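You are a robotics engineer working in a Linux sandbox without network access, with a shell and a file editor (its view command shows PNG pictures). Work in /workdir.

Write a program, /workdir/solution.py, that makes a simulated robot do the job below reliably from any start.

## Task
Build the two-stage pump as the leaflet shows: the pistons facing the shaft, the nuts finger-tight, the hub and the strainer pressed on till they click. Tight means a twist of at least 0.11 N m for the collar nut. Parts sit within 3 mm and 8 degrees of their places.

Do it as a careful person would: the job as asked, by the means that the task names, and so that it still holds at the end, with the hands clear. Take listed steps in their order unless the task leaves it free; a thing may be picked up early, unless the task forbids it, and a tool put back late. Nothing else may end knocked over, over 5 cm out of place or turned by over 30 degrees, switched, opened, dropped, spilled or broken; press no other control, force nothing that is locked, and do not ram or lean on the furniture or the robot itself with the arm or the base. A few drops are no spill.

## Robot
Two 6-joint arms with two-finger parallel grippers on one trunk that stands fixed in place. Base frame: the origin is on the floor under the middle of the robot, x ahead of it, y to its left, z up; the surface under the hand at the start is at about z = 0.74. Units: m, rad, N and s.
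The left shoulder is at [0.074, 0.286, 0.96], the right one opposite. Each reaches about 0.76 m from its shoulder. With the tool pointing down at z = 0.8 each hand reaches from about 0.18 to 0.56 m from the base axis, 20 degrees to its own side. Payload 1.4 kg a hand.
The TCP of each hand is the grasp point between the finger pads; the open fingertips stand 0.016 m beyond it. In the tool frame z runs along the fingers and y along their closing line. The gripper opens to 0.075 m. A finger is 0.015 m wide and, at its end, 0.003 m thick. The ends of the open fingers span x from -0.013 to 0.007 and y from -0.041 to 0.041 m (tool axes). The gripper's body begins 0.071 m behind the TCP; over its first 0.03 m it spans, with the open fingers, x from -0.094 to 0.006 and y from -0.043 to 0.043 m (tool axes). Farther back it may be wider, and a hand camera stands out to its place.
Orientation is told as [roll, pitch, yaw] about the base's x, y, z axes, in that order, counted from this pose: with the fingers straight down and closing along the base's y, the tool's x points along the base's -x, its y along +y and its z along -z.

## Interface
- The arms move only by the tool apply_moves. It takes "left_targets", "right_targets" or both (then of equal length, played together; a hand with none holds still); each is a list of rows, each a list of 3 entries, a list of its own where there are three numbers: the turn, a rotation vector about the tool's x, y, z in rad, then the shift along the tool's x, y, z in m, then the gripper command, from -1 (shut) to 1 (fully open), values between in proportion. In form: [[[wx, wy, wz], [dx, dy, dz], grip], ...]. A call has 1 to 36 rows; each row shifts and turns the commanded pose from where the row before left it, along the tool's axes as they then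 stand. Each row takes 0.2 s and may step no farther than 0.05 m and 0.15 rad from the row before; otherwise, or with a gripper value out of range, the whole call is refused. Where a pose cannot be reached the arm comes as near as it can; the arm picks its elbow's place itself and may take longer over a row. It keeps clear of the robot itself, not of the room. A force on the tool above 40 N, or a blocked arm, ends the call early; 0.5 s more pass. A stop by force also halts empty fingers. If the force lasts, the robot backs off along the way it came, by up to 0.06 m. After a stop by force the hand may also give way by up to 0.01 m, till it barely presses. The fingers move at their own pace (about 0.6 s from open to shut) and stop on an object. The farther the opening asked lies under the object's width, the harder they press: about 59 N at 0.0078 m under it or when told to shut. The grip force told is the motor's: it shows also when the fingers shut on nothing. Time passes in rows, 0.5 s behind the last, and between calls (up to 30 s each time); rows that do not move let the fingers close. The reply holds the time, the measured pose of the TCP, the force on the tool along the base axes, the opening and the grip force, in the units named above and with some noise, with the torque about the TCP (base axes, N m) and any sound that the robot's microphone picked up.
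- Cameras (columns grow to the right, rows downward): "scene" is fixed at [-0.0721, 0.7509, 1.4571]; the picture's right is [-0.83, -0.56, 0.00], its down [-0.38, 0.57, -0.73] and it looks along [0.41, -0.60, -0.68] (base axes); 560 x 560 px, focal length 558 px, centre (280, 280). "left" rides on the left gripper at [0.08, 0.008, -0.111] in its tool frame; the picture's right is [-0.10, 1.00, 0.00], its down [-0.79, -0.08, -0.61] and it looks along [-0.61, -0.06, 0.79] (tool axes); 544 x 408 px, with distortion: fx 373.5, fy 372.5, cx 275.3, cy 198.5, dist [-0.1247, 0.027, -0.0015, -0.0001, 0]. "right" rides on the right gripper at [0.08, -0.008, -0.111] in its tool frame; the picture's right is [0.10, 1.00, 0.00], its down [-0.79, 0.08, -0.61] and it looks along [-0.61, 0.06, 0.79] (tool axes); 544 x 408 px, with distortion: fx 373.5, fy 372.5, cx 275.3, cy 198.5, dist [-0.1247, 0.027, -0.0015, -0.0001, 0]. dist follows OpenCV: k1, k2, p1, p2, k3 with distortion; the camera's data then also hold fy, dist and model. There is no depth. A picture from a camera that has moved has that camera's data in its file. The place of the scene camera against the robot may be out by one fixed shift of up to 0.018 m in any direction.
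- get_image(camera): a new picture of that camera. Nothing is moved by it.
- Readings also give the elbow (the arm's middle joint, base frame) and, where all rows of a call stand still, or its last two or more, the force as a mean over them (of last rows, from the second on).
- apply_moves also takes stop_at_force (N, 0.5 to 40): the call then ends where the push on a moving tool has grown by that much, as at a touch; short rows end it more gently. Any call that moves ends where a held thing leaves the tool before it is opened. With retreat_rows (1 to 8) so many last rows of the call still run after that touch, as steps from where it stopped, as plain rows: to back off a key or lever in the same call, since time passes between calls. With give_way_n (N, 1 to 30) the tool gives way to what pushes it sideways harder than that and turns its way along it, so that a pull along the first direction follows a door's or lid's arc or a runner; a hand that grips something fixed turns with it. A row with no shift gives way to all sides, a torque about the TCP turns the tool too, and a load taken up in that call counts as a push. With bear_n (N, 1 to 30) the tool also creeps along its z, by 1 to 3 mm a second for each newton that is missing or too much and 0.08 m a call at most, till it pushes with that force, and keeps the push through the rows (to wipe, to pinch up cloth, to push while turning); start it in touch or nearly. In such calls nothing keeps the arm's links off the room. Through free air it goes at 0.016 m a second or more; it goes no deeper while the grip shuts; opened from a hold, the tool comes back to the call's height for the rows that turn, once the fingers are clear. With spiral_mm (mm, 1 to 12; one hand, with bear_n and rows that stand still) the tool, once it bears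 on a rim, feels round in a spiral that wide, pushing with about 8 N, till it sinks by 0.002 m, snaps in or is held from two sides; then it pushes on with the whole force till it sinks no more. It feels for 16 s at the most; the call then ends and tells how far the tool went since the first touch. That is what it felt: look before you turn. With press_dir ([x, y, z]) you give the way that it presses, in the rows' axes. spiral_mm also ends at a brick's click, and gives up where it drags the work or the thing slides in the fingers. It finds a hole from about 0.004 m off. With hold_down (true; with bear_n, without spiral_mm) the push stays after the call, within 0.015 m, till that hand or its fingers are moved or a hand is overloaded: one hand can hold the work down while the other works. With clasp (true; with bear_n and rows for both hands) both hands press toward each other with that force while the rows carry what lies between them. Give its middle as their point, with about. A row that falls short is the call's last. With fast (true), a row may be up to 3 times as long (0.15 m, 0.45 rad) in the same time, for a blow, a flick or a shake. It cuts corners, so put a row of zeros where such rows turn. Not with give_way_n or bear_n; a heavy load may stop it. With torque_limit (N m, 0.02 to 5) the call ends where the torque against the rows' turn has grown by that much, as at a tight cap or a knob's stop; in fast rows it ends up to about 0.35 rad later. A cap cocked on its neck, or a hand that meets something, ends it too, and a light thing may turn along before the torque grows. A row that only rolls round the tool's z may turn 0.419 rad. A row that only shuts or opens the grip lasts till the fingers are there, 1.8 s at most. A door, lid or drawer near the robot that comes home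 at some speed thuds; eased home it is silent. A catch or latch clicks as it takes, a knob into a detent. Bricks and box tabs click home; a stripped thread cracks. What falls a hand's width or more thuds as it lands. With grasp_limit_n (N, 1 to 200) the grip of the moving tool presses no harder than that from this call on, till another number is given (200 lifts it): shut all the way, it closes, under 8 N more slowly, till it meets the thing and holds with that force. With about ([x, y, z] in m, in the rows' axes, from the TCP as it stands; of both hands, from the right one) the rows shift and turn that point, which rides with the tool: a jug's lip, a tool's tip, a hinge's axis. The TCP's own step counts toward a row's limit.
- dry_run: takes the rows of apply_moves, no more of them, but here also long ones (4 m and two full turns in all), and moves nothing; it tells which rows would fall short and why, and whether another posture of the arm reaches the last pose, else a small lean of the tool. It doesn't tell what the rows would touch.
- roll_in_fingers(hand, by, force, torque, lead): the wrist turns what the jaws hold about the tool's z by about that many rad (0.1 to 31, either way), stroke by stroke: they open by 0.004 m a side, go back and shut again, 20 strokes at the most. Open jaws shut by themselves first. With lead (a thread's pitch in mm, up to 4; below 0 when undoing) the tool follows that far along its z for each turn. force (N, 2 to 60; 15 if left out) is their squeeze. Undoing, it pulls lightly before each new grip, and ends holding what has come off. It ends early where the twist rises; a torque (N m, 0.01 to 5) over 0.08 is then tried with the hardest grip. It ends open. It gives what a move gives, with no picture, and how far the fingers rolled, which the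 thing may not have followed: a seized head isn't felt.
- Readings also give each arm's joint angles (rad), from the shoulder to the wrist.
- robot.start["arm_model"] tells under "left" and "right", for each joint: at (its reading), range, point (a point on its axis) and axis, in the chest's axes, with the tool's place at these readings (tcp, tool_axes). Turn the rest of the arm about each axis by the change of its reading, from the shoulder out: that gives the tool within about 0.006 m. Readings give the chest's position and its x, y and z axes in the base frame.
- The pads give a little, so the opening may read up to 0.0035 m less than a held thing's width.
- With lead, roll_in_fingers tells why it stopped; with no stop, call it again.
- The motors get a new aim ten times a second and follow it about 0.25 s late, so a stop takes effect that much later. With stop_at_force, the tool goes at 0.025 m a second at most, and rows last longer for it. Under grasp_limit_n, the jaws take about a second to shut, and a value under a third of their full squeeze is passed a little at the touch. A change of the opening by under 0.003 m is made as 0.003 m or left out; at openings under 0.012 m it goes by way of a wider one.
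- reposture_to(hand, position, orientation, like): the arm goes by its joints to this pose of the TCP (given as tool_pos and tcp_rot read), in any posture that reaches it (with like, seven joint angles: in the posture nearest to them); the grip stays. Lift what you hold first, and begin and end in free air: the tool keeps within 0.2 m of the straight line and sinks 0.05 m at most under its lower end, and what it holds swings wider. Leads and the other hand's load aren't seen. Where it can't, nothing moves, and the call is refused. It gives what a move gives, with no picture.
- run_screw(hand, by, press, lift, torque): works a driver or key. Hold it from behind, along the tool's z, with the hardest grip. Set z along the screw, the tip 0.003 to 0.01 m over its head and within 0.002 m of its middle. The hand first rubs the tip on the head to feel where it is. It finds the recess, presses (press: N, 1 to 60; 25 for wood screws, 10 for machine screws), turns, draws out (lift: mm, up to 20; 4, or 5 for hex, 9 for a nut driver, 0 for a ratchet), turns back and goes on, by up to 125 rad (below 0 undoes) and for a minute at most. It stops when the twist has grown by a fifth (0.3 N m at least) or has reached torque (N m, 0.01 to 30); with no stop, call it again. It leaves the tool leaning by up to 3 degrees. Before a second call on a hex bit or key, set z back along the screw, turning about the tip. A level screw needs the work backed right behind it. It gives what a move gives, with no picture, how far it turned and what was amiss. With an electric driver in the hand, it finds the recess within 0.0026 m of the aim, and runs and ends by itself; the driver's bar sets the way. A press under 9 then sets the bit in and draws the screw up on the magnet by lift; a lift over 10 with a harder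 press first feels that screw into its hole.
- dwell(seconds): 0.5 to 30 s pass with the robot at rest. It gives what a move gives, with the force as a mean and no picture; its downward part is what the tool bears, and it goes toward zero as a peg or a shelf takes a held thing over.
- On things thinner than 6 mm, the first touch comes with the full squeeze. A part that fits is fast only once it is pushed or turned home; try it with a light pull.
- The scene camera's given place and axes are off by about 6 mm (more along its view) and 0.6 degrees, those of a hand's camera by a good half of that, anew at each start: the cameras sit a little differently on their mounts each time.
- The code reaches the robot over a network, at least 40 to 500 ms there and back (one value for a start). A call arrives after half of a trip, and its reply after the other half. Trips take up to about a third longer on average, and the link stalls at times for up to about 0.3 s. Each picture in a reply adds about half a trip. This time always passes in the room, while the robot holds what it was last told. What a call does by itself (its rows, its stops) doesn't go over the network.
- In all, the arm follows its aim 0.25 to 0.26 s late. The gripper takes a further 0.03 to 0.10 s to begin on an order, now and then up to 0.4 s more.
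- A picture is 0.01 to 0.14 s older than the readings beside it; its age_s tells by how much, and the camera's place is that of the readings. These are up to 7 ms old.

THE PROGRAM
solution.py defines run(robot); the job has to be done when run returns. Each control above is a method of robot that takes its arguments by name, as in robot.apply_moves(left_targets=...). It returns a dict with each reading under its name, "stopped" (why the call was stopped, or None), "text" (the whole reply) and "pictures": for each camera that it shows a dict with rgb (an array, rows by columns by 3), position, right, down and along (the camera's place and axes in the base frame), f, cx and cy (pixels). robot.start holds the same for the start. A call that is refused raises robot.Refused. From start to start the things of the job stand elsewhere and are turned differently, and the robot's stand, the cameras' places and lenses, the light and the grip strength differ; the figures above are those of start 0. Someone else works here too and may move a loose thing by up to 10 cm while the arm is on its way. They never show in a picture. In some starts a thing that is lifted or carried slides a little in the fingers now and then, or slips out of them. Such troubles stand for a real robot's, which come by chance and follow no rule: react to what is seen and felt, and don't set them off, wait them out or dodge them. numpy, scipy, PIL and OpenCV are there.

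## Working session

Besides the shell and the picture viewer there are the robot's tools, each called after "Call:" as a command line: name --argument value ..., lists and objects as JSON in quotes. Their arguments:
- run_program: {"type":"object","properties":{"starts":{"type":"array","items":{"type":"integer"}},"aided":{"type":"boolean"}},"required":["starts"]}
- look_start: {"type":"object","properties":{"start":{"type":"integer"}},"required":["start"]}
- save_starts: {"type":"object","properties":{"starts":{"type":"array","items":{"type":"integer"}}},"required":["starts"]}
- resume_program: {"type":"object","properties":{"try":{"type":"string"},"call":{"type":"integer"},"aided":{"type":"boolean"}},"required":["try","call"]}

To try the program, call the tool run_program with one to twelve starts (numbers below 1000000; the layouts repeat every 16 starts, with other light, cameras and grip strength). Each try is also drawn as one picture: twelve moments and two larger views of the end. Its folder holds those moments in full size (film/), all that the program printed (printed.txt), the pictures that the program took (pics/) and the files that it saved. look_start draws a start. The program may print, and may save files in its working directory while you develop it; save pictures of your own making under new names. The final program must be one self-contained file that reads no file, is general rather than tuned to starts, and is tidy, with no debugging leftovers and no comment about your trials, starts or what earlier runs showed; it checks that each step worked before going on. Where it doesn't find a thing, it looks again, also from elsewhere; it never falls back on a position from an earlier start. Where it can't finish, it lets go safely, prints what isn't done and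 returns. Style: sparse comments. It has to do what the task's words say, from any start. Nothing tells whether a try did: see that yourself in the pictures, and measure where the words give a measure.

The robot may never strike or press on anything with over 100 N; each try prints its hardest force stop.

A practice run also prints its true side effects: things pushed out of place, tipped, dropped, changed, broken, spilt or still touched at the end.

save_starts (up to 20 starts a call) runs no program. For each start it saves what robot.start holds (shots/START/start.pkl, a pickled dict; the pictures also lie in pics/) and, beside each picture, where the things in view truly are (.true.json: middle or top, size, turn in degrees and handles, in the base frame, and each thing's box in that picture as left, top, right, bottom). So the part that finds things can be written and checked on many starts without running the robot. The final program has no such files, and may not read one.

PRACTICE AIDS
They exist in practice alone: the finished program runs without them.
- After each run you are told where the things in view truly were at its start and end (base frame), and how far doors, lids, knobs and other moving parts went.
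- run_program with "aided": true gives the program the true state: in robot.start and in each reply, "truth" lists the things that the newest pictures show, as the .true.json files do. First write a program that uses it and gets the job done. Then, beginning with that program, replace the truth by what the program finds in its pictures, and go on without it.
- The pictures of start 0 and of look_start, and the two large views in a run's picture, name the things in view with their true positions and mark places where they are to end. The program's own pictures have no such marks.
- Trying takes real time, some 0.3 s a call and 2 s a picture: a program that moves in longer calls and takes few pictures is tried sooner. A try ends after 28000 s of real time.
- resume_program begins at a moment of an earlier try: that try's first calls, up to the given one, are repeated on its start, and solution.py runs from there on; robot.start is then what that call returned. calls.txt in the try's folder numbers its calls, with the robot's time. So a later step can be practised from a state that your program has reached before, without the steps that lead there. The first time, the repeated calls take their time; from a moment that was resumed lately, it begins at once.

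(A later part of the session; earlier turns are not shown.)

```bash
cd /workdir && sed -n 1,96p src/20_view.py; awk '$1>=600 && $1<=765' runs/034_start21/log.txt | grep -v -E "  pump |views" | cut -c1-170
```

```text
# ---------------------------------------------------------------- pictures and model fitting

class View:
    """A picture with the pose of its camera; `blocked` marks the pixels that show the fingers."""

    def __init__(self, picture):
        self.rgb = picture["rgb"][:290]
        axes = np.array([picture["right"], picture["down"], picture["along"]], float).T
        self.told = frame(picture["position"], Rotation.from_matrix(axes).as_matrix())
        self.pose = self.told
        self.focal = np.array([picture["f"], picture.get("fy", picture["f"])])
        self.centre = np.array([picture["cx"], picture["cy"]])
        self.dist = np.array(picture.get("dist", np.zeros(5)), float)
        self.blocked = np.zeros(self.rgb.shape[:2], bool)
        self._slopes = self._tints = None

    def shrunk(self, scale):
        small = copy.copy(self)
        small.rgb = cv2.resize(self.rgb, None, fx=scale, fy=scale, interpolation=cv2.INTER_AREA)
        small.blocked = cv2.resize(self.blocked.astype(np.uint8), small.rgb.shape[1::-1]) > 0
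        small.focal, small.centre = self.focal * scale, (self.centre + 0.5) * scale - 0.5
        small._slopes = small._tints = None
        return small

    @property
    def slopes(self):
        if self._slopes is None:
            tone = cv2.GaussianBlur(np.sqrt(self.rgb.astype(np.float32) + 10) * 16, (0, 0), 0.6)
            self._slopes = [cv2.Scharr(tone, cv2.CV_32F, *order, scale=1 / 32) for order in ((1, 0), (0, 1))]
        return self._slopes

    @property
    def tints(self):
        """How WARM and how GREY each pixel is; the green mat is neither."""
        if self._tints is None:
            red, green, blue = np.moveaxis(cv2.GaussianBlur(self.rgb.astype(np.float32), (0, 0), 0.7), 2, 0)
            total = red + green + blue + 40
            warm = np.clip(((red - blue) / total - 0.06) / 0.07, 0, 1)
            mat = np.clip(((green - red) / total - 0.02) / 0.05, 0, 1)
            self._tints = np.array([warm, 1 - np.maximum(warm, mat)])
        return self._tints

    def layers(self):
        """How much of an edge lies near each pixel, for eight directions of its normal; then WARM and GREY."""
        gx, gy = self.slopes
        xx, xy, yy = (cv2.transform(product, np.full((1, 3), 1 / 3)) for product in (gx * gx, gx * gy, gy * gy))
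        edges = []
        for cos, sin in polar(1.0, np.arange(8) * math.pi / 8).tolist():
            across = xx * cos ** 2 + xy * (2 * cos * sin) + yy * sin ** 2
            edge = cv2.dilate((across / (xx + yy + 1e-6)) ** 3 * across / (across + 36), np.ones((3, 3)))
            edges.append(cv2.GaussianBlur(edge, (0, 0), 0.9))
        return np.concatenate([np.array(edges) - 0.5 * np.roll(edges, 4, 0), self.tints]) * ~self.blocked

    def pixels(self, points):
        local = (points - self.pose[:3, 3]) @ self.pose[:3, :3]
        x, y = np.moveaxis(np.clip(local[..., :2] / np.maximum(local[..., 2:], 1e-3), -1.3, 1.3), -1, 0)
        k1, k2, p1, p2, k3 = self.dist
        r2 = x * x + y * y
        gain = 1 + r2 * (k1 + r2 * (k2 + r2 * k3))
        return np.stack([x * gain + 2 * p1 * x * y + p2 * (r2 + 2 * x * x),
                         y * gain + p1 * (r2 + 2 * y * y) + 2 * p2 * x * y], -1) * self.focal + self.centre

    def on_level(self, pixels, height):
        matrix = np.array([[self.focal[0], 0, self.centre[0]], [0, self.focal[1], self.centre[1]], [0, 0, 1]])
        plain = cv2.undistortPoints(np.array(pixels, float).reshape(-1, 1, 2), matrix, self.dist)[:, 0]
        rays = np.c_[plain, np.ones(len(plain))] @ self.pose[:3, :3].T
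        return self.pose[:3, 3] + rays * ((height - self.pose[2, 3]) / np.minimum(rays[:, 2], -1e-3))[:, None]

    def normals(self, points, tangents):
        """The pixels of edge samples, their normals in the picture and their lengths in pixels to the metre."""
        pixels = self.pixels(points)
        along = (self.pixels(points + tangents * 1e-4) - pixels) * 1e4
        return pixels, unit(along)[..., ::-1] * [1, -1], norm(along)

    def shows(self, pixels, margin=3):
        size = np.array(self.rgb.shape[1::-1])
        cell = np.clip(np.round(pixels), 0, size - 1).astype(int)
        return ((pixels > margin) & (pixels < size - 1 - margin)).all(-1) & ~self.blocked[cell[..., 1], cell[..., 0]]

    def clear(self, points, others):
        """Which of the points are in the picture and hidden by none of the (shape, pose) pairs."""
        seen = self.shows(self.pixels(points))
        for shape, pose in others:
            if seen.any():
                back = inv(pose)
                seen[seen] = ~shape.hides(carry(back, points[seen]), carry(back, self.pose[:3, 3]))
        return seen

    def edges(self, shape, pose, others=()):
        """Visible edge samples of a shape: their indices, places, pixels, normals in the picture and weights."""
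        index = shape.outline(carry(inv(pose), self.pose[:3, 3]))
        index = index[self.clear(carry(pose, shape.points[index] + shape.away[index] * 1.3 * MM), others)]
        points = carry(pose, shape.points[index])
        pixels, normals, length = self.normals(points, shape.tangents[index] @ pose[:3, :3].T)
        length = np.minimum(length * norm(points - self.pose[:3, 3]) / self.focal[0], 1)
        return index, points, pixels, normals, shape.weights[index] * length
 602   held 0.436 264 [-0.102 -0.012 0.148 -0.354 0.165 -1.112] wide 0.436 [-0.141 -0.020 0.212 -0.845 0.402 -1.316]
 602   fitted drive shaft 0.238 11.8 [-0.0 -0.0 0.0 3.2 -0.0 -0.1] [0.1 -0.2 21.2 1.3 -8.6 608.7]
 602   align [0.567 -0.560 0.163 -0.251 1.439 -1.080]
 607   press 4.1 [0.6 -1.4 -3.3 -7.9 -1.1 3.2] [0.5 0.4 7.7] 
 608   home -0.671 [-0.4 -5.6 24.5] heard: snap
 613   fitted coupling hub 0.444 330 [-0.1 0.1 0.3 2.6 -1.3 -33.9] [-0.6 -0.3 107.5 11.4 -7.3 -2304.9]
 613 STATE 14 real 1090 s sim 1.01e+03
 613 suction strainer left 0.0846 True tool [7.0 -0.0] [0.449 0.277 0.766] 35
 616   seen gear board drive spider suction strainer [0.958 0.494 0.000 0.000 0.000 0.000]
 616   part 0.0145 0.00879 291 [-2.8 0.7 -0.4 -0.0 0.0 0.0]
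 616 SEARCH suction strainer [0.450 0.278 0.766]
 620 suction strainer left 8.11 False tool [36.8 -0.3] [0.525 0.247 0.759] 35
 622   seen suction strainer suction strainer [-1.4 -2.1 -1.8 -3.8 -32.4 5.1]
 624   part 0.386 0.323 287 [-0.3 0.0 0.3 -14.2 -4.2 -4.8]
 632   closed 34.7 35 0 [-0.6 0.1 -0.0 -0.5 -2.7 0.1] [-0.700 0.100 0.100]
 634   held 0.57 197 [0.2 -0.2 -0.8 0.4 14.3 -0.0] wide 0.624 [-3.6 -0.5 -2.7 -25.7 175.3 0.5]
 636   held 0.691 156 [-0.9 0.1 -1.1 -0.4 6.5 0.0] wide 0.706 [-0.9 0.0 -1.5 -0.9 7.3 0.0]
 638   down -3.19
 641 suction strainer left 0.0834 True tool [7.0 -0.0] [0.420 0.316 0.766] 35
 643   seen gear board suction strainer [-0.353 -1.103 0.000 0.000 0.000 0.000]
 643   part 0.168 0.0367 297 [1.8 8.7 0.5 -0.0 0.0 0.0]
 643 SEARCH suction strainer [0.420 0.315 0.766]
 643 suction strainer left 11.3 False tool [-30.4 0.6] [0.425 0.327 0.777] 35
 645   seen suction strainer [-4.2 -0.6 2.7 -40.6 -75.4 6.8]
 647   part 0.528 0.487 211 [-0.0 1.1 0.5 80.6 -3.5 4.5]
 651   closed 34.7 35 0 [-0.4 -0.7 0.2 -0.5 -4.2 1.9] [-1.200 -0.300 0.300]
 653   held 0.378 111 [-0.5 -0.0 1.3 0.0 3.7 -0.0] wide 0.53 [0.3 -1.4 2.3 94.6 46.7 5.8]
 655   held 0.56 146 [0.6 -0.3 0.6 -0.3 4.1 0.0] wide 0.591 [0.5 -0.4 -1.7 -1.6 6.5 0.0]
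 656   down -2.09
 659 suction strainer left 14.3 False tool [-19.6 -0.1] [0.428 0.321 0.766] 35
 661   seen gear board [-0.279 1.145 0.000 0.000 0.000 0.000]
 661 SEARCH suction strainer [0.428 0.322 0.766]
 665 suction strainer left 8.11 False tool [36.8 -0.7] [0.443 0.333 0.759] 35
 667   seen suction strainer [-2.8 -1.2 -0.3 -1.2 -23.4 -9.8]
 669   part 0.523 0.489 291 [0.0 -0.0 -0.0 19.9 -1.7 -0.4]
 674   closed 34.7 35 0 [0.6 -1.0 -0.6 3.3 1.4 -2.5] [-1.6 -0.5 3.2]
 676   held 0.64 193 [-0.1 -0.2 0.1 0.9 14.1 -0.0] wide 0.658 [-0.2 0.0 0.2 12.7 22.2 -14.5]
 678   held 0.494 194 [-0.4 0.1 -0.2 0.8 4.5 -0.0] wide 0.59 [-4.8 -0.0 -3.4 2.2 153.3 -0.0]
 680   down -3.11
 683 suction strainer left 0.0834 True tool [7.0 -0.0] [0.423 0.315 0.766] 35
 685   seen gear board suction strainer [0.857 -1.081 0.000 0.000 0.000 0.000]
 685   part 0.196 0.0532 296 [1.5 9.4 0.4 -0.0 -0.0 0.0]
 685 SEARCH suction strainer [0.424 0.313 0.766]
 685 suction strainer left 11.4 False tool [-30.4 1.0] [0.427 0.326 0.777] 35
 687   seen suction strainer [-4.1 -1.4 2.0 -62.0 -54.5 33.0]
 689   part 0.598 0.521 211 [0.4 0.8 -0.1 54.6 -23.0 33.9]
 695   closed 35 35 0 [0.2 0.2 -0.1 -6.2 -1.6 0.5] [-0.200 0.200 -0.200]
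 697   held 0.345 106 [-1.0 0.1 1.0 0.3 3.0 -0.0] wide 0.479 [-0.5 -2.3 1.1 120.6 41.9 -6.4]
 699   held 0.523 132 [-0.245 -0.227 0.592 -1.314 1.228 0.000] wide 0.588 [-0.2 -0.1 3.5 -2.2 1.1 0.0]
 701   down -2.06
 704 suction strainer left 13.9 False tool [-25.1 0.1] [0.431 0.321 0.766] 35
 706   seen  [0.000 0.000 0.000 0.000 0.000 0.000]
 706 SEARCH suction strainer [0.431 0.321 0.766]
 710 suction strainer left 12.3 False tool [26.9 -2.6] [0.449 0.328 0.764] 35
 712   seen suction strainer drive spider [-1.7 -1.2 -1.9 79.9 360.3 -123.8]
 712 TROUBLE the suction strainer can't be taken
 712 suction strainer left 8.23 False tool [36.8 1.6] [0.445 0.326 0.760] 35
 714   seen suction strainer [0.1 0.9 0.3 -3.3 -45.4 5.1]
 716   part 0.468 0.422 292 [0.0 -0.0 -0.0 11.4 -5.6 0.7]
 720   closed 34.3 35 0 [0.4 -0.0 -0.4 0.9 -0.7 2.6] [-1.400 -0.300 0.100]
 722   held 0.519 193 [0.1 -0.1 -0.2 -0.2 12.0 -0.0] wide 0.627 [-3.9 -0.7 -1.4 -46.6 184.8 -26.2]
 724   held 0.634 154 [-0.3 -0.2 -1.6 0.4 -13.5 0.0] wide 0.69 [-0.9 -0.2 -2.6 1.0 11.3 0.0]
 725   down -3.32
 728 suction strainer left 0.0834 True tool [7.0 -0.0] [0.423 0.316 0.766] 35
 730   seen gear board suction strainer [0.587 -0.028 0.000 0.000 0.000 0.000]
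 730   part 0.167 0.0381 298 [-0.0 9.1 0.4 -0.0 0.0 0.0]
 730 SEARCH suction strainer [0.423 0.316 0.766]
 730 suction strainer left 11.3 False tool [-30.4 0.5] [0.426 0.328 0.777] 35
 732   seen suction strainer [-4.4 -1.6 2.4 -71.8 -72.3 22.0]
 734   part 0.597 0.525 208 [0.0 0.1 0.1 6.3 -3.8 -4.7]
 739   closed 34.7 35 0 [0.3 0.3 -0.3 3.4 4.5 -0.2] [-0.800 -0.100 0.200]
 741   held 0.427 112 [-0.3 -0.2 1.9 -0.5 3.5 0.0] wide 0.523 [0.5 -2.0 2.0 99.8 45.3 -3.6]
 743   held 0.439 144 [0.2 -0.0 1.5 0.3 -0.8 -0.0] wide 0.459 [0.2 -0.0 2.3 1.3 -1.5 -0.0]
 744   down 1.23
 747 suction strainer left 14.3 False tool [-19.6 -0.2] [0.429 0.321 0.766] 35
 749   seen gear board [-1.358 0.861 0.000 0.000 0.000 0.000]
 749 SEARCH suction strainer [0.428 0.322 0.766]
 753 suction strainer left 7.93 False tool [32.0 2.6] [0.432 0.330 0.759] 35
 755   seen suction strainer [1.3 1.0 -0.5 18.9 -40.8 -5.8]
 757   part 0.561 0.519 290 [-0.0 0.0 0.0 3.8 -0.1 -0.0]
 760   closed 34.7 35 0 [-0.392 -0.494 -0.343 1.358 0.514 0.935] [-0.900 0.600 -0.100]
 762   held 0.56 206 [-0.2 0.0 -1.5 -0.6 -13.5 0.0] wide 0.586 [-0.3 0.0 -2.0 -6.6 -19.3 -5.8]
 764   held 0.609 205 [0.1 0.0 0.2 -0.9 -3.8 0.0] wide 0.612 [0.1 0.0 0.2 -1.9 -4.7 0.0]
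```

```bash
cd /workdir; ls; wc -l src/*; ls runs | tail -20
```

```text
dev
mk
pics
runs
shots
solution.py
src
start0
tmp
   108 src/00_base.py
   210 src/10_shape.py
   183 src/20_view.py
   114 src/25_parts.py
   124 src/30_chain.py
   277 src/40_arm.py
   290 src/50_scene.py
   237 src/55_detect.py
   279 src/60_plan.py
   250 src/70_survey.py
   364 src/75_handle.py
   108 src/77_nuts.py
   150 src/80_job.py
  2694 total
026_start12
026_start6
026_start8
026_start9
027_start15
027_start24
027_start28
027_start7
028_start24
029_start24
030_start28
031_start28
032_start15
033_start15
034_start17
034_start18
034_start19
034_start20
034_start21
034_start26
```

```bash
cd /workdir; cat src/00_base* src/10_shape* src/20_view*
```

```text
"""Assembles the two-stage pump of the leaflet with two arms and their hand cameras."""
import contextlib
import copy
import functools
import math

import cv2
import numpy as np
from scipy.ndimage import binary_erosion, maximum_filter1d
from scipy.spatial import ConvexHull
from scipy.spatial.transform import Rotation

MM = 1e-3
DEG = math.pi / 180
X, Y, Z = np.eye(3)
TABLE = 0.74
LEVEL = 6 * DEG


class Trouble(Exception):
    """Something went wrong in a step that may be tried again."""


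class Failure(Exception):
    """The job can't go on."""


# ---------------------------------------------------------------- rigid frames

def rot(vector):
    return cv2.Rodrigues(np.array(vector, float))[0]


def rotvec(matrix):
    return Rotation.from_matrix(matrix[:3, :3]).as_rotvec()


def frame(position=(0, 0, 0), rotation=None):
    result = np.eye(4)
    result[:3, 3] = position
    if rotation is not None:
        result[:3, :3] = rotation
    return result


def flat(x=0.0, y=0.0, z=0.0, yaw=0.0):
    return frame((x, y, z), rot(Z * yaw))


def twist(vector):
    return frame(vector[:3], rot(vector[3:]))


def untwist(pose):
    return np.r_[pose[:3, 3], rotvec(pose)]


def inv(pose):
    return frame(-pose[:3, :3].T @ pose[:3, 3], pose[:3, :3].T)


def carry(pose, points):
    return np.asarray(points) @ pose[:3, :3].T + pose[:3, 3]


def shifted(pose, vector):
    return frame(pose[:3, 3] + vector, pose[:3, :3])


def turned(pose, vector, about=None):
    about = pose[:3, 3] if about is None else about
    return frame(about, rot(vector)) @ frame(-about) @ pose


def yaw_of(pose):
    return math.atan2(pose[1, 0], pose[0, 0])


def tilt_of(pose):
    return math.acos(np.clip(pose[2, 2], -1, 1))


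def righted(pose, tilt=0.0):
    """The pose's rotation, turned the shortest way till its z axis has that tilt."""
    axis = np.cross(Z, pose[:3, 2]) if tilt_of(pose) < 2.8 else np.cross(pose[:3, 1], pose[:3, 2]) * [1, 1, 0]
    return rot(unit(axis) * (tilt - tilt_of(pose))) @ pose[:3, :3]


def wrap(angle, period=2 * math.pi):
    return (angle + period / 2) % period - period / 2


def norm(vector):
    return np.linalg.norm(vector, axis=-1)


def unit(vector):
    return vector / np.maximum(norm(vector)[..., None], 1e-12)


def turns(step):
    return np.arange(0, 360, step) * DEG


def polar(radius, angle):
    return np.stack([radius * np.cos(angle), radius * np.sin(angle)], -1)


# ---------------------------------------------------------------- solid models (drawn in mm)

def circle(radius, at=(0, 0)):
    return polar(radius, np.arange(48) * math.pi / 24) + at


def box(x0, x1, y0, y1):
    return np.array([[x0, y0], [x1, y0], [x1, y1], [x0, y1]], float)


def hexagon(across, at=(0, 0), turn=0.0):
    return polar(across / math.sqrt(3), turn + np.arange(6) * math.pi / 3) + at


def around(*outlines):
    points = np.vstack(outlines)
    return points[ConvexHull(points).vertices]


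def spun(outline, angle):
    return np.asarray(outline, float) @ rot(Z * angle)[:2, :2].T


class Prism:
    def __init__(self, outline, z0, z1, colour=None, cut=False, pose=None, rims=(1, 1), sides=1):
        self.outline, self.z0, self.z1 = np.asarray(outline, float), z0, z1
        self.colour, self.cut, self.rims, self.sides = colour, cut, rims, sides
        self.pose = np.eye(4) if pose is None else pose
        self.origin = self.outline.min(0) - 1
        self.mask = np.zeros(tuple((np.ptp(self.outline, axis=0) * 5 + 11).astype(int))[::-1], np.uint8)
        cv2.fillPoly(self.mask, [np.round((self.outline - self.origin) * 80).astype(np.int32)], 1, shift=4)

    def corners(self):
        return carry(self.pose, np.vstack([np.c_[self.outline, np.full(len(self.outline), z)]
                                           for z in (self.z0, self.z1)]))

    def holds(self, points):
        local = carry(inv(self.pose), points)
        cell = np.clip(np.round((local[:, :2] - self.origin) * 5), 0, np.array(self.mask.shape[::-1]) - 1).astype(int)
        return (self.mask[cell[:, 1], cell[:, 0]] > 0) & (local[:, 2] > self.z0) & (local[:, 2] < self.z1)

    def edges(self, step):
        """Rows of point, tangent, two face normals, weight and the smoothness of the side there."""
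        ring = np.c_[self.outline, np.zeros(len(self.outline))]
        legs = np.roll(ring, -1, 0) - ring
        out = np.cross(unit(legs), Z)
        stations = np.r_[0, np.cumsum(norm(legs))]
        count = max(16, int(stations[-1] / step))
        along = (np.arange(count) + 0.5) * stations[-1] / count
        leg = np.searchsorted(stations, along) - 1
        points = ring[leg] + unit(legs)[leg] * (along - stations[leg])[:, None]
        rows = []
        for z, up, weight in zip((self.z0, self.z1), (-Z, Z), self.rims):
            rows.append(np.c_[points + Z * z, unit(legs)[leg], out[leg], np.tile(np.r_[up, weight, 0], (count, 1))])
        before = np.roll(out, 1, 0)
        smooth = (before * out).sum(1) > 0.9
        levels = max(1, int((self.z1 - self.z0) / step))
        for z in self.z0 + (np.arange(levels) + 0.5) * (self.z1 - self.z0) / levels:
            rows.append(np.c_[ring + Z * z, np.tile(Z, (len(ring), 1)), before, out,
                              np.full(len(ring), self.sides), smooth])
        rows = np.vstack(rows)
        rows[:, :3] = carry(self.pose, rows[:, :3])
        rows[:, 3:12] = (rows[:, 3:12].reshape(-1, 3) @ self.pose[:3, :3].T).reshape(-1, 9)
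        return rows

    def faces(self, step):
        """Rows of point and normal on both ends and, if the prism is round, on its side."""
        low, high = self.outline.min(0), self.outline.max(0)
        grid = np.mgrid[low[0]:high[0]:step, low[1]:high[1]:step].reshape(2, -1).T + step / 3
        grid = grid[np.all([self.holds(carry(self.pose, np.c_[grid + side, np.full(len(grid), self.z1 - 0.05)]))
                            for side in polar(0.8, np.arange(4) * math.pi / 2)], 0)]
        rows = [np.c_[grid, np.tile(np.r_[z, up], (len(grid), 1))] for z, up in ((self.z0, -Z), (self.z1, Z))]
        if len(self.outline) == 48:
            ring = self.outline[::2]
            rows += [np.c_[ring, np.full(24, z), unit(ring - ring.mean(0)), np.zeros(24)]
                     for z in np.arange(self.z0 + step, self.z1 - step / 2, step)]
        rows = np.vstack(rows)
        return np.c_[carry(self.pose, rows[:, :3]), rows[:, 3:] @ self.pose[:3, :3].T]


class Wedge:
    """The convex hull of some points."""
    colour, cut = None, False

    def __init__(self, points, weight=1):
        self.hull, self.weight = ConvexHull(np.array(points, float)), weight

    def corners(self):
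        return self.hull.points

    def holds(self, points):
        return (points @ self.hull.equations[:, :3].T + self.hull.equations[:, 3] < 0).all(1)

    def edges(self, step):
        rows, normals = [], self.hull.equations[:, :3]
        for face, others in enumerate(self.hull.neighbors):
            for k, other in enumerate(others):
                if other > face and normals[face] @ normals[other] < 0.94:
                    a, b = self.hull.points[np.delete(self.hull.simplices[face], k)]
                    count = int(norm(b - a) / step) + 1
                    rows += [np.r_[a + (b - a) * (i + 0.5) / count, unit(b - a), normals[face], normals[other],
                                   self.weight, 0] for i in range(count)]
        return np.array(rows)


def hole(outline, z0, z1, **options):
    return Prism(outline, z0, z1, cut=True, **options)


class Shape:
    """A solid made of pieces added and cut in turn, with the edges and colours that a camera sees of it."""

    def __init__(self, pieces, step=1.5, cell=0.6):
        self.pieces, self.cell = pieces, cell * MM
        corners = np.vstack([piece.corners() for piece in pieces if not piece.cut])
        self.low, self.high = corners.min(0) * MM, corners.max(0) * MM
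        self.middle, self.radius = (self.low + self.high) / 2, norm(self.high - self.low) / 2
        hull = ConvexHull(corners * MM)
        self.hull, self.bounds = hull.points[hull.vertices], np.unique(hull.equations.round(5), axis=0)
        self.voxels = self._voxels(cell)
        self._edges(step)
        self._colours(step)

    def _piece_at(self, points):
        which = np.full(len(points), -1)
        for index, piece in enumerate(self.pieces):
            which[piece.holds(points)] = -1 if piece.cut else index
        return which

    def _voxels(self, cell):
        size = np.ceil((self.high - self.low) / self.cell).astype(int) + 2
        voxels = np.zeros(size, bool)
        for piece in self.pieces:
            span = (piece.corners() * MM - self.low) / self.cell + 1
            first, last = np.maximum(span.min(0).astype(int), 1), np.minimum(span.max(0).astype(int) + 1, size - 1)
            part = tuple(slice(a, b) for a, b in zip(first, last))
            centres = (np.mgrid[part].reshape(3, -1).T - 0.5) * cell + self.low / MM
            voxels[part][piece.holds(centres).reshape(last - first)] = not piece.cut
        return voxels

    def _edges(self, step):
        rows = np.vstack([piece.edges(step) for piece in self.pieces])
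        rows = rows[rows[:, 12] > 0]
        smooth = rows[:, 13] > 0
        first = unit(rows[:, 6:9] + rows[:, 9:12])
        second = np.cross(rows[:, 3:6], first)
        sides = np.array([first, second, -first, -second])
        filled = np.array([self._piece_at(rows[:, :3] + 0.45 * side) for side in sides])
        paint = np.array([str(piece.colour) for piece in self.pieces] + ["air"])[filled]
        count = (filled >= 0).sum(0)
        two_tone = (count == 2) & np.array([len(set(column)) > 2 for column in paint.T])
        keep = np.where(smooth, (filled[0] >= 0) != (filled[2] >= 0), (count % 2 == 1) | two_tone)
        rows, away = rows[keep], unit(((filled < 0)[..., None] * sides).sum(0))[keep]
        self.points, self.tangents, self.weights = rows[:, :3] * MM, rows[:, 3:6], rows[:, 12]
        self.normals, self.smooth = rows[:, 6:12].reshape(-1, 2, 3), smooth[keep]
        self.away = np.where(self.smooth[:, None], first[keep] * np.where(filled[0, keep] < 0, 1, -1)[:, None], away)

    def _colours(self, step):
        spots = [np.zeros((0, 8))]
        for index, piece in enumerate(self.pieces):
            if piece.colour:
                rows = piece.faces(1.6 * step)
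                inner = np.all([self._piece_at(rows[:, :3] - rows[:, 3:] * (0.2 + np.abs(rows[:, 3:] @ side) * 0.8)[:, None]
                                               + 0.8 * side) == index for side in (X, Y, -X, -Y)], 0)
                rows = rows[inner & (self._piece_at(rows[:, :3] + 0.3 * rows[:, 3:]) < 0)]
                spots.append(np.c_[rows, np.tile([index, piece.colour], (len(rows), 1))])
        spots = np.vstack(spots)
        self.spots, self.spot_normals = spots[:, :3] * MM, spots[:, 3:6]
        self.patches, self.colours = spots[:, 6:].astype(int).T

    def true_colours(self, eye, up):
        """Indices of the spots that are seen from the eye and don't mirror the ground."""
        rays = unit(eye - self.spots)
        facing = (rays * self.spot_normals).sum(1)
        index = np.flatnonzero((facing > 0.25) & ((2 * facing[:, None] * self.spot_normals - rays) @ up > 0.1))
        return index[~self.hides(self.spots[index] + self.spot_normals[index] * 2 * self.cell, eye)]

    def skin(self, step):
        """Points all over the surface, about `step` mm apart."""
        cells = np.argwhere(self.voxels & ~binary_erosion(self.voxels))
        points = np.vstack([self.points, (cells - 0.5) * self.cell + self.low])
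        boxes = ((points - self.low) / (step * MM)).astype(int) @ [1, 1000, 1000000]
        return points[np.unique(boxes, return_index=True)[1]]

    def holds(self, points):
        cell = np.clip((points - self.low) / self.cell + 1, 0, np.array(self.voxels.shape) - 1).astype(np.int32)
        return self.voxels[cell[..., 0], cell[..., 1], cell[..., 2]]

    def envelops(self, points):
        return (points @ self.bounds[:, :3].T + self.bounds[:, 3] < -MM).all(1)

    def hides(self, points, eye):
        rays = eye - points
        rays = np.where(np.abs(rays) < 1e-9, 1e-9, rays)
        near, far = (self.low - points) / rays, (self.high - points) / rays
        enter, leave = np.maximum(np.minimum(near, far).max(1), 0), np.minimum(np.maximum(near, far).min(1), 1)
        hit = enter < leave
        if hit.any():
            count = int(min(70, ((leave - enter) * norm(rays))[hit].max() / self.cell / 1.5)) + 2
            steps = enter[hit, None] + (leave - enter)[hit, None] * np.linspace(0, 1, count) ** 1.3
            hit[hit] = self.holds(points[hit, None] + rays[hit, None] * steps[..., None]).any(1)
        return hit

    def outline(self, eye):
        """Indices of the edge samples that can be seen from the eye."""
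        facing = np.einsum("ijk,ik->ij", self.normals, eye - self.points)
        index = np.flatnonzero(~self.smooth | (facing[:, 0] * facing[:, 1] < 0))
        return index[~self.hides(self.points[index] + self.away[index] * self.cell * 1.2, eye)]


# ---------------------------------------------------------------- pictures and model fitting

class View:
    """A picture with the pose of its camera; `blocked` marks the pixels that show the fingers."""

    def __init__(self, picture):
        self.rgb = picture["rgb"][:290]
        axes = np.array([picture["right"], picture["down"], picture["along"]], float).T
        self.told = frame(picture["position"], Rotation.from_matrix(axes).as_matrix())
        self.pose = self.told
        self.focal = np.array([picture["f"], picture.get("fy", picture["f"])])
        self.centre = np.array([picture["cx"], picture["cy"]])
        self.dist = np.array(picture.get("dist", np.zeros(5)), float)
        self.blocked = np.zeros(self.rgb.shape[:2], bool)
        self._slopes = self._tints = None

    def shrunk(self, scale):
        small = copy.copy(self)
        small.rgb = cv2.resize(self.rgb, None, fx=scale, fy=scale, interpolation=cv2.INTER_AREA)
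        small.blocked = cv2.resize(self.blocked.astype(np.uint8), small.rgb.shape[1::-1]) > 0
        small.focal, small.centre = self.focal * scale, (self.centre + 0.5) * scale - 0.5
        small._slopes = small._tints = None
        return small

    @property
    def slopes(self):
        if self._slopes is None:
            tone = cv2.GaussianBlur(np.sqrt(self.rgb.astype(np.float32) + 10) * 16, (0, 0), 0.6)
            self._slopes = [cv2.Scharr(tone, cv2.CV_32F, *order, scale=1 / 32) for order in ((1, 0), (0, 1))]
        return self._slopes

    @property
    def tints(self):
        """How WARM and how GREY each pixel is; the green mat is neither."""
        if self._tints is None:
            red, green, blue = np.moveaxis(cv2.GaussianBlur(self.rgb.astype(np.float32), (0, 0), 0.7), 2, 0)
            total = red + green + blue + 40
            warm = np.clip(((red - blue) / total - 0.06) / 0.07, 0, 1)
            mat = np.clip(((green - red) / total - 0.02) / 0.05, 0, 1)
            self._tints = np.array([warm, 1 - np.maximum(warm, mat)])
        return self._tints

    def layers(self):
        """How much of an edge lies near each pixel, for eight directions of its normal; then WARM and GREY."""
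        gx, gy = self.slopes
        xx, xy, yy = (cv2.transform(product, np.full((1, 3), 1 / 3)) for product in (gx * gx, gx * gy, gy * gy))
        edges = []
        for cos, sin in polar(1.0, np.arange(8) * math.pi / 8).tolist():
            across = xx * cos ** 2 + xy * (2 * cos * sin) + yy * sin ** 2
            edge = cv2.dilate((across / (xx + yy + 1e-6)) ** 3 * across / (across + 36), np.ones((3, 3)))
            edges.append(cv2.GaussianBlur(edge, (0, 0), 0.9))
        return np.concatenate([np.array(edges) - 0.5 * np.roll(edges, 4, 0), self.tints]) * ~self.blocked

    def pixels(self, points):
        local = (points - self.pose[:3, 3]) @ self.pose[:3, :3]
        x, y = np.moveaxis(np.clip(local[..., :2] / np.maximum(local[..., 2:], 1e-3), -1.3, 1.3), -1, 0)
        k1, k2, p1, p2, k3 = self.dist
        r2 = x * x + y * y
        gain = 1 + r2 * (k1 + r2 * (k2 + r2 * k3))
        return np.stack([x * gain + 2 * p1 * x * y + p2 * (r2 + 2 * x * x),
                         y * gain + p1 * (r2 + 2 * y * y) + 2 * p2 * x * y], -1) * self.focal + self.centre

    def on_level(self, pixels, height):
        matrix = np.array([[self.focal[0], 0, self.centre[0]], [0, self.focal[1], self.centre[1]], [0, 0, 1]])
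        plain = cv2.undistortPoints(np.array(pixels, float).reshape(-1, 1, 2), matrix, self.dist)[:, 0]
        rays = np.c_[plain, np.ones(len(plain))] @ self.pose[:3, :3].T
        return self.pose[:3, 3] + rays * ((height - self.pose[2, 3]) / np.minimum(rays[:, 2], -1e-3))[:, None]

    def normals(self, points, tangents):
        """The pixels of edge samples, their normals in the picture and their lengths in pixels to the metre."""
        pixels = self.pixels(points)
        along = (self.pixels(points + tangents * 1e-4) - pixels) * 1e4
        return pixels, unit(along)[..., ::-1] * [1, -1], norm(along)

    def shows(self, pixels, margin=3):
        size = np.array(self.rgb.shape[1::-1])
        cell = np.clip(np.round(pixels), 0, size - 1).astype(int)
        return ((pixels > margin) & (pixels < size - 1 - margin)).all(-1) & ~self.blocked[cell[..., 1], cell[..., 0]]

    def clear(self, points, others):
        """Which of the points are in the picture and hidden by none of the (shape, pose) pairs."""
        seen = self.shows(self.pixels(points))
        for shape, pose in others:
            if seen.any():
                back = inv(pose)
                seen[seen] = ~shape.hides(carry(back, points[seen]), carry(back, self.pose[:3, 3]))
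        return seen

    def edges(self, shape, pose, others=()):
        """Visible edge samples of a shape: their indices, places, pixels, normals in the picture and weights."""
        index = shape.outline(carry(inv(pose), self.pose[:3, 3]))
        index = index[self.clear(carry(pose, shape.points[index] + shape.away[index] * 1.3 * MM), others)]
        points = carry(pose, shape.points[index])
        pixels, normals, length = self.normals(points, shape.tangents[index] @ pose[:3, :3].T)
        length = np.minimum(length * norm(points - self.pose[:3, 3]) / self.focal[0], 1)
        return index, points, pixels, normals, shape.weights[index] * length

    def crossings(self, pixels, normals, reach):
        """Offsets and strengths of the picture's edges that lie across each normal."""
        offsets = np.arange(-reach - 0.5, reach + 0.6, 0.5)
        grid = (pixels[:, None] + normals[:, None] * offsets[:, None]).astype(np.float32)
        gx, gy = (cv2.remap(slope, grid, None, cv2.INTER_LINEAR) for slope in self.slopes)
        across = ((gx * normals[:, :1, None] + gy * normals[:, 1:, None]) ** 2).mean(2)
        power = np.sqrt(across)
        left, middle, right = power[:, :-2], power[:, 1:-1], power[:, 2:]
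        aligned = (across / ((gx ** 2 + gy ** 2).mean(2) + 1e-6))[:, 1:-1] ** 2
        strength = (middle > left) & (middle >= right) & self.shows(grid[:, 1:-1], 1)
        strength = strength * aligned * middle ** 2 / (middle ** 2 + 5.0 ** 2)
        return offsets[1:-1] + 0.25 * (left - right) / np.minimum(left - 2 * middle + right, -1e-6), strength


class Fit:
    """The pose at which some shapes lie on the edges of the pictures.

    Each sight is (view, shape, pose, others). All poses are moved alike: by `move`, a twist in the frame `about`
    whose expected size is `sigma`.
    """

    def __init__(self, sights, about, sigma, reaches=(6, 3, 2), start=None):
        sigma = np.maximum(sigma, 1e-7)
        prior = np.diag(sigma ** -2.0)
        state = np.zeros(6) if start is None else np.array(start, float)
        self.quality, self.weakest, self.count, self.info = 0.0, 0.0, 0.0, np.zeros((6, 6))
        for reach in reaches:
            rows = [row for row in (self._rows(sight, about, state, reach) for sight in sights) if row]
            if not rows:
                break
            jacobian, offsets, strength, weight, normals = (np.concatenate(column) for column in zip(*rows))
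            step = np.zeros(6)
            for blur in np.geomspace(reach * 0.55, max(0.6, reach * 0.2), 7):
                pull = strength * np.exp(-0.5 * ((offsets - (jacobian @ step)[:, None]) / blur) ** 2)
                total = pull.sum(1)
                aim = (pull * offsets).sum(1) / (total + 1e-9)
                trust = weight * total / (total + 0.25) / (1.5 + blur) ** 2
                self.info = jacobian.T @ (jacobian * trust[:, None])
                step = np.linalg.solve(self.info + prior, jacobian.T @ (trust * aim) - prior @ state)
            state = state + step
            match = (strength * np.exp(-0.5 * (offsets - (jacobian @ step)[:, None]) ** 2 / 0.9 ** 2)).max(1)
            self.count = weight.sum()
            self.quality = (weight * match).sum() / (self.count + 5)
            shares = weight * (polar(1.0, np.arange(6) * math.pi / 6) @ normals.T) ** 4
            self.weakest = (shares @ match / (shares.sum(1) + 2)).min()
        self.state = state
        self.spread = np.sqrt(np.diag(np.linalg.inv(self.info + prior)))
        self.move = about @ twist(state) @ inv(about)

    @staticmethod
    def _rows(sight, about, state, reach):
        view, shape, pose, others = sight
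        moved = about @ twist(state)
        move = moved @ inv(about)
        _, points, pixels, normals, weight = view.edges(shape, move @ pose, others)
        if len(points) == 0:
            return None
        axes = about[:3, :3].T
        nudges = [np.broadcast_to(axis, points.shape) for axis in axes]
        nudges += [np.cross(axis, points - moved[:3, 3]) for axis in axes]
        jacobian = np.stack([((view.pixels(points + 1e-5 * nudge) - pixels) * normals).sum(1) * 1e5
                             for nudge in nudges], 1)
        return (jacobian, *view.crossings(pixels, normals, reach), weight, normals)


def layer_of(normals):
    return np.round(np.arctan2(normals[..., 1], normals[..., 0]) * 8 / math.pi).astype(int) % 8


def best_fit(sights, about, sigma, reaches, starts, enough=1.0):
    best = None
    for start in starts:
        fit = Fit(sights, about, sigma, reaches, start)
        if best is None or fit.quality > best.quality:
            best = fit
        if best.quality > enough:
            break
    return best


def scatter(sigma, count):
    return np.vstack([np.zeros(6), np.random.default_rng(0).normal(0, sigma, (count - 1, 6))])


def sizes(shift, turn):
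    return np.r_[np.broadcast_to(shift, 3) * MM, np.broadcast_to(turn, 3) * DEG]
```

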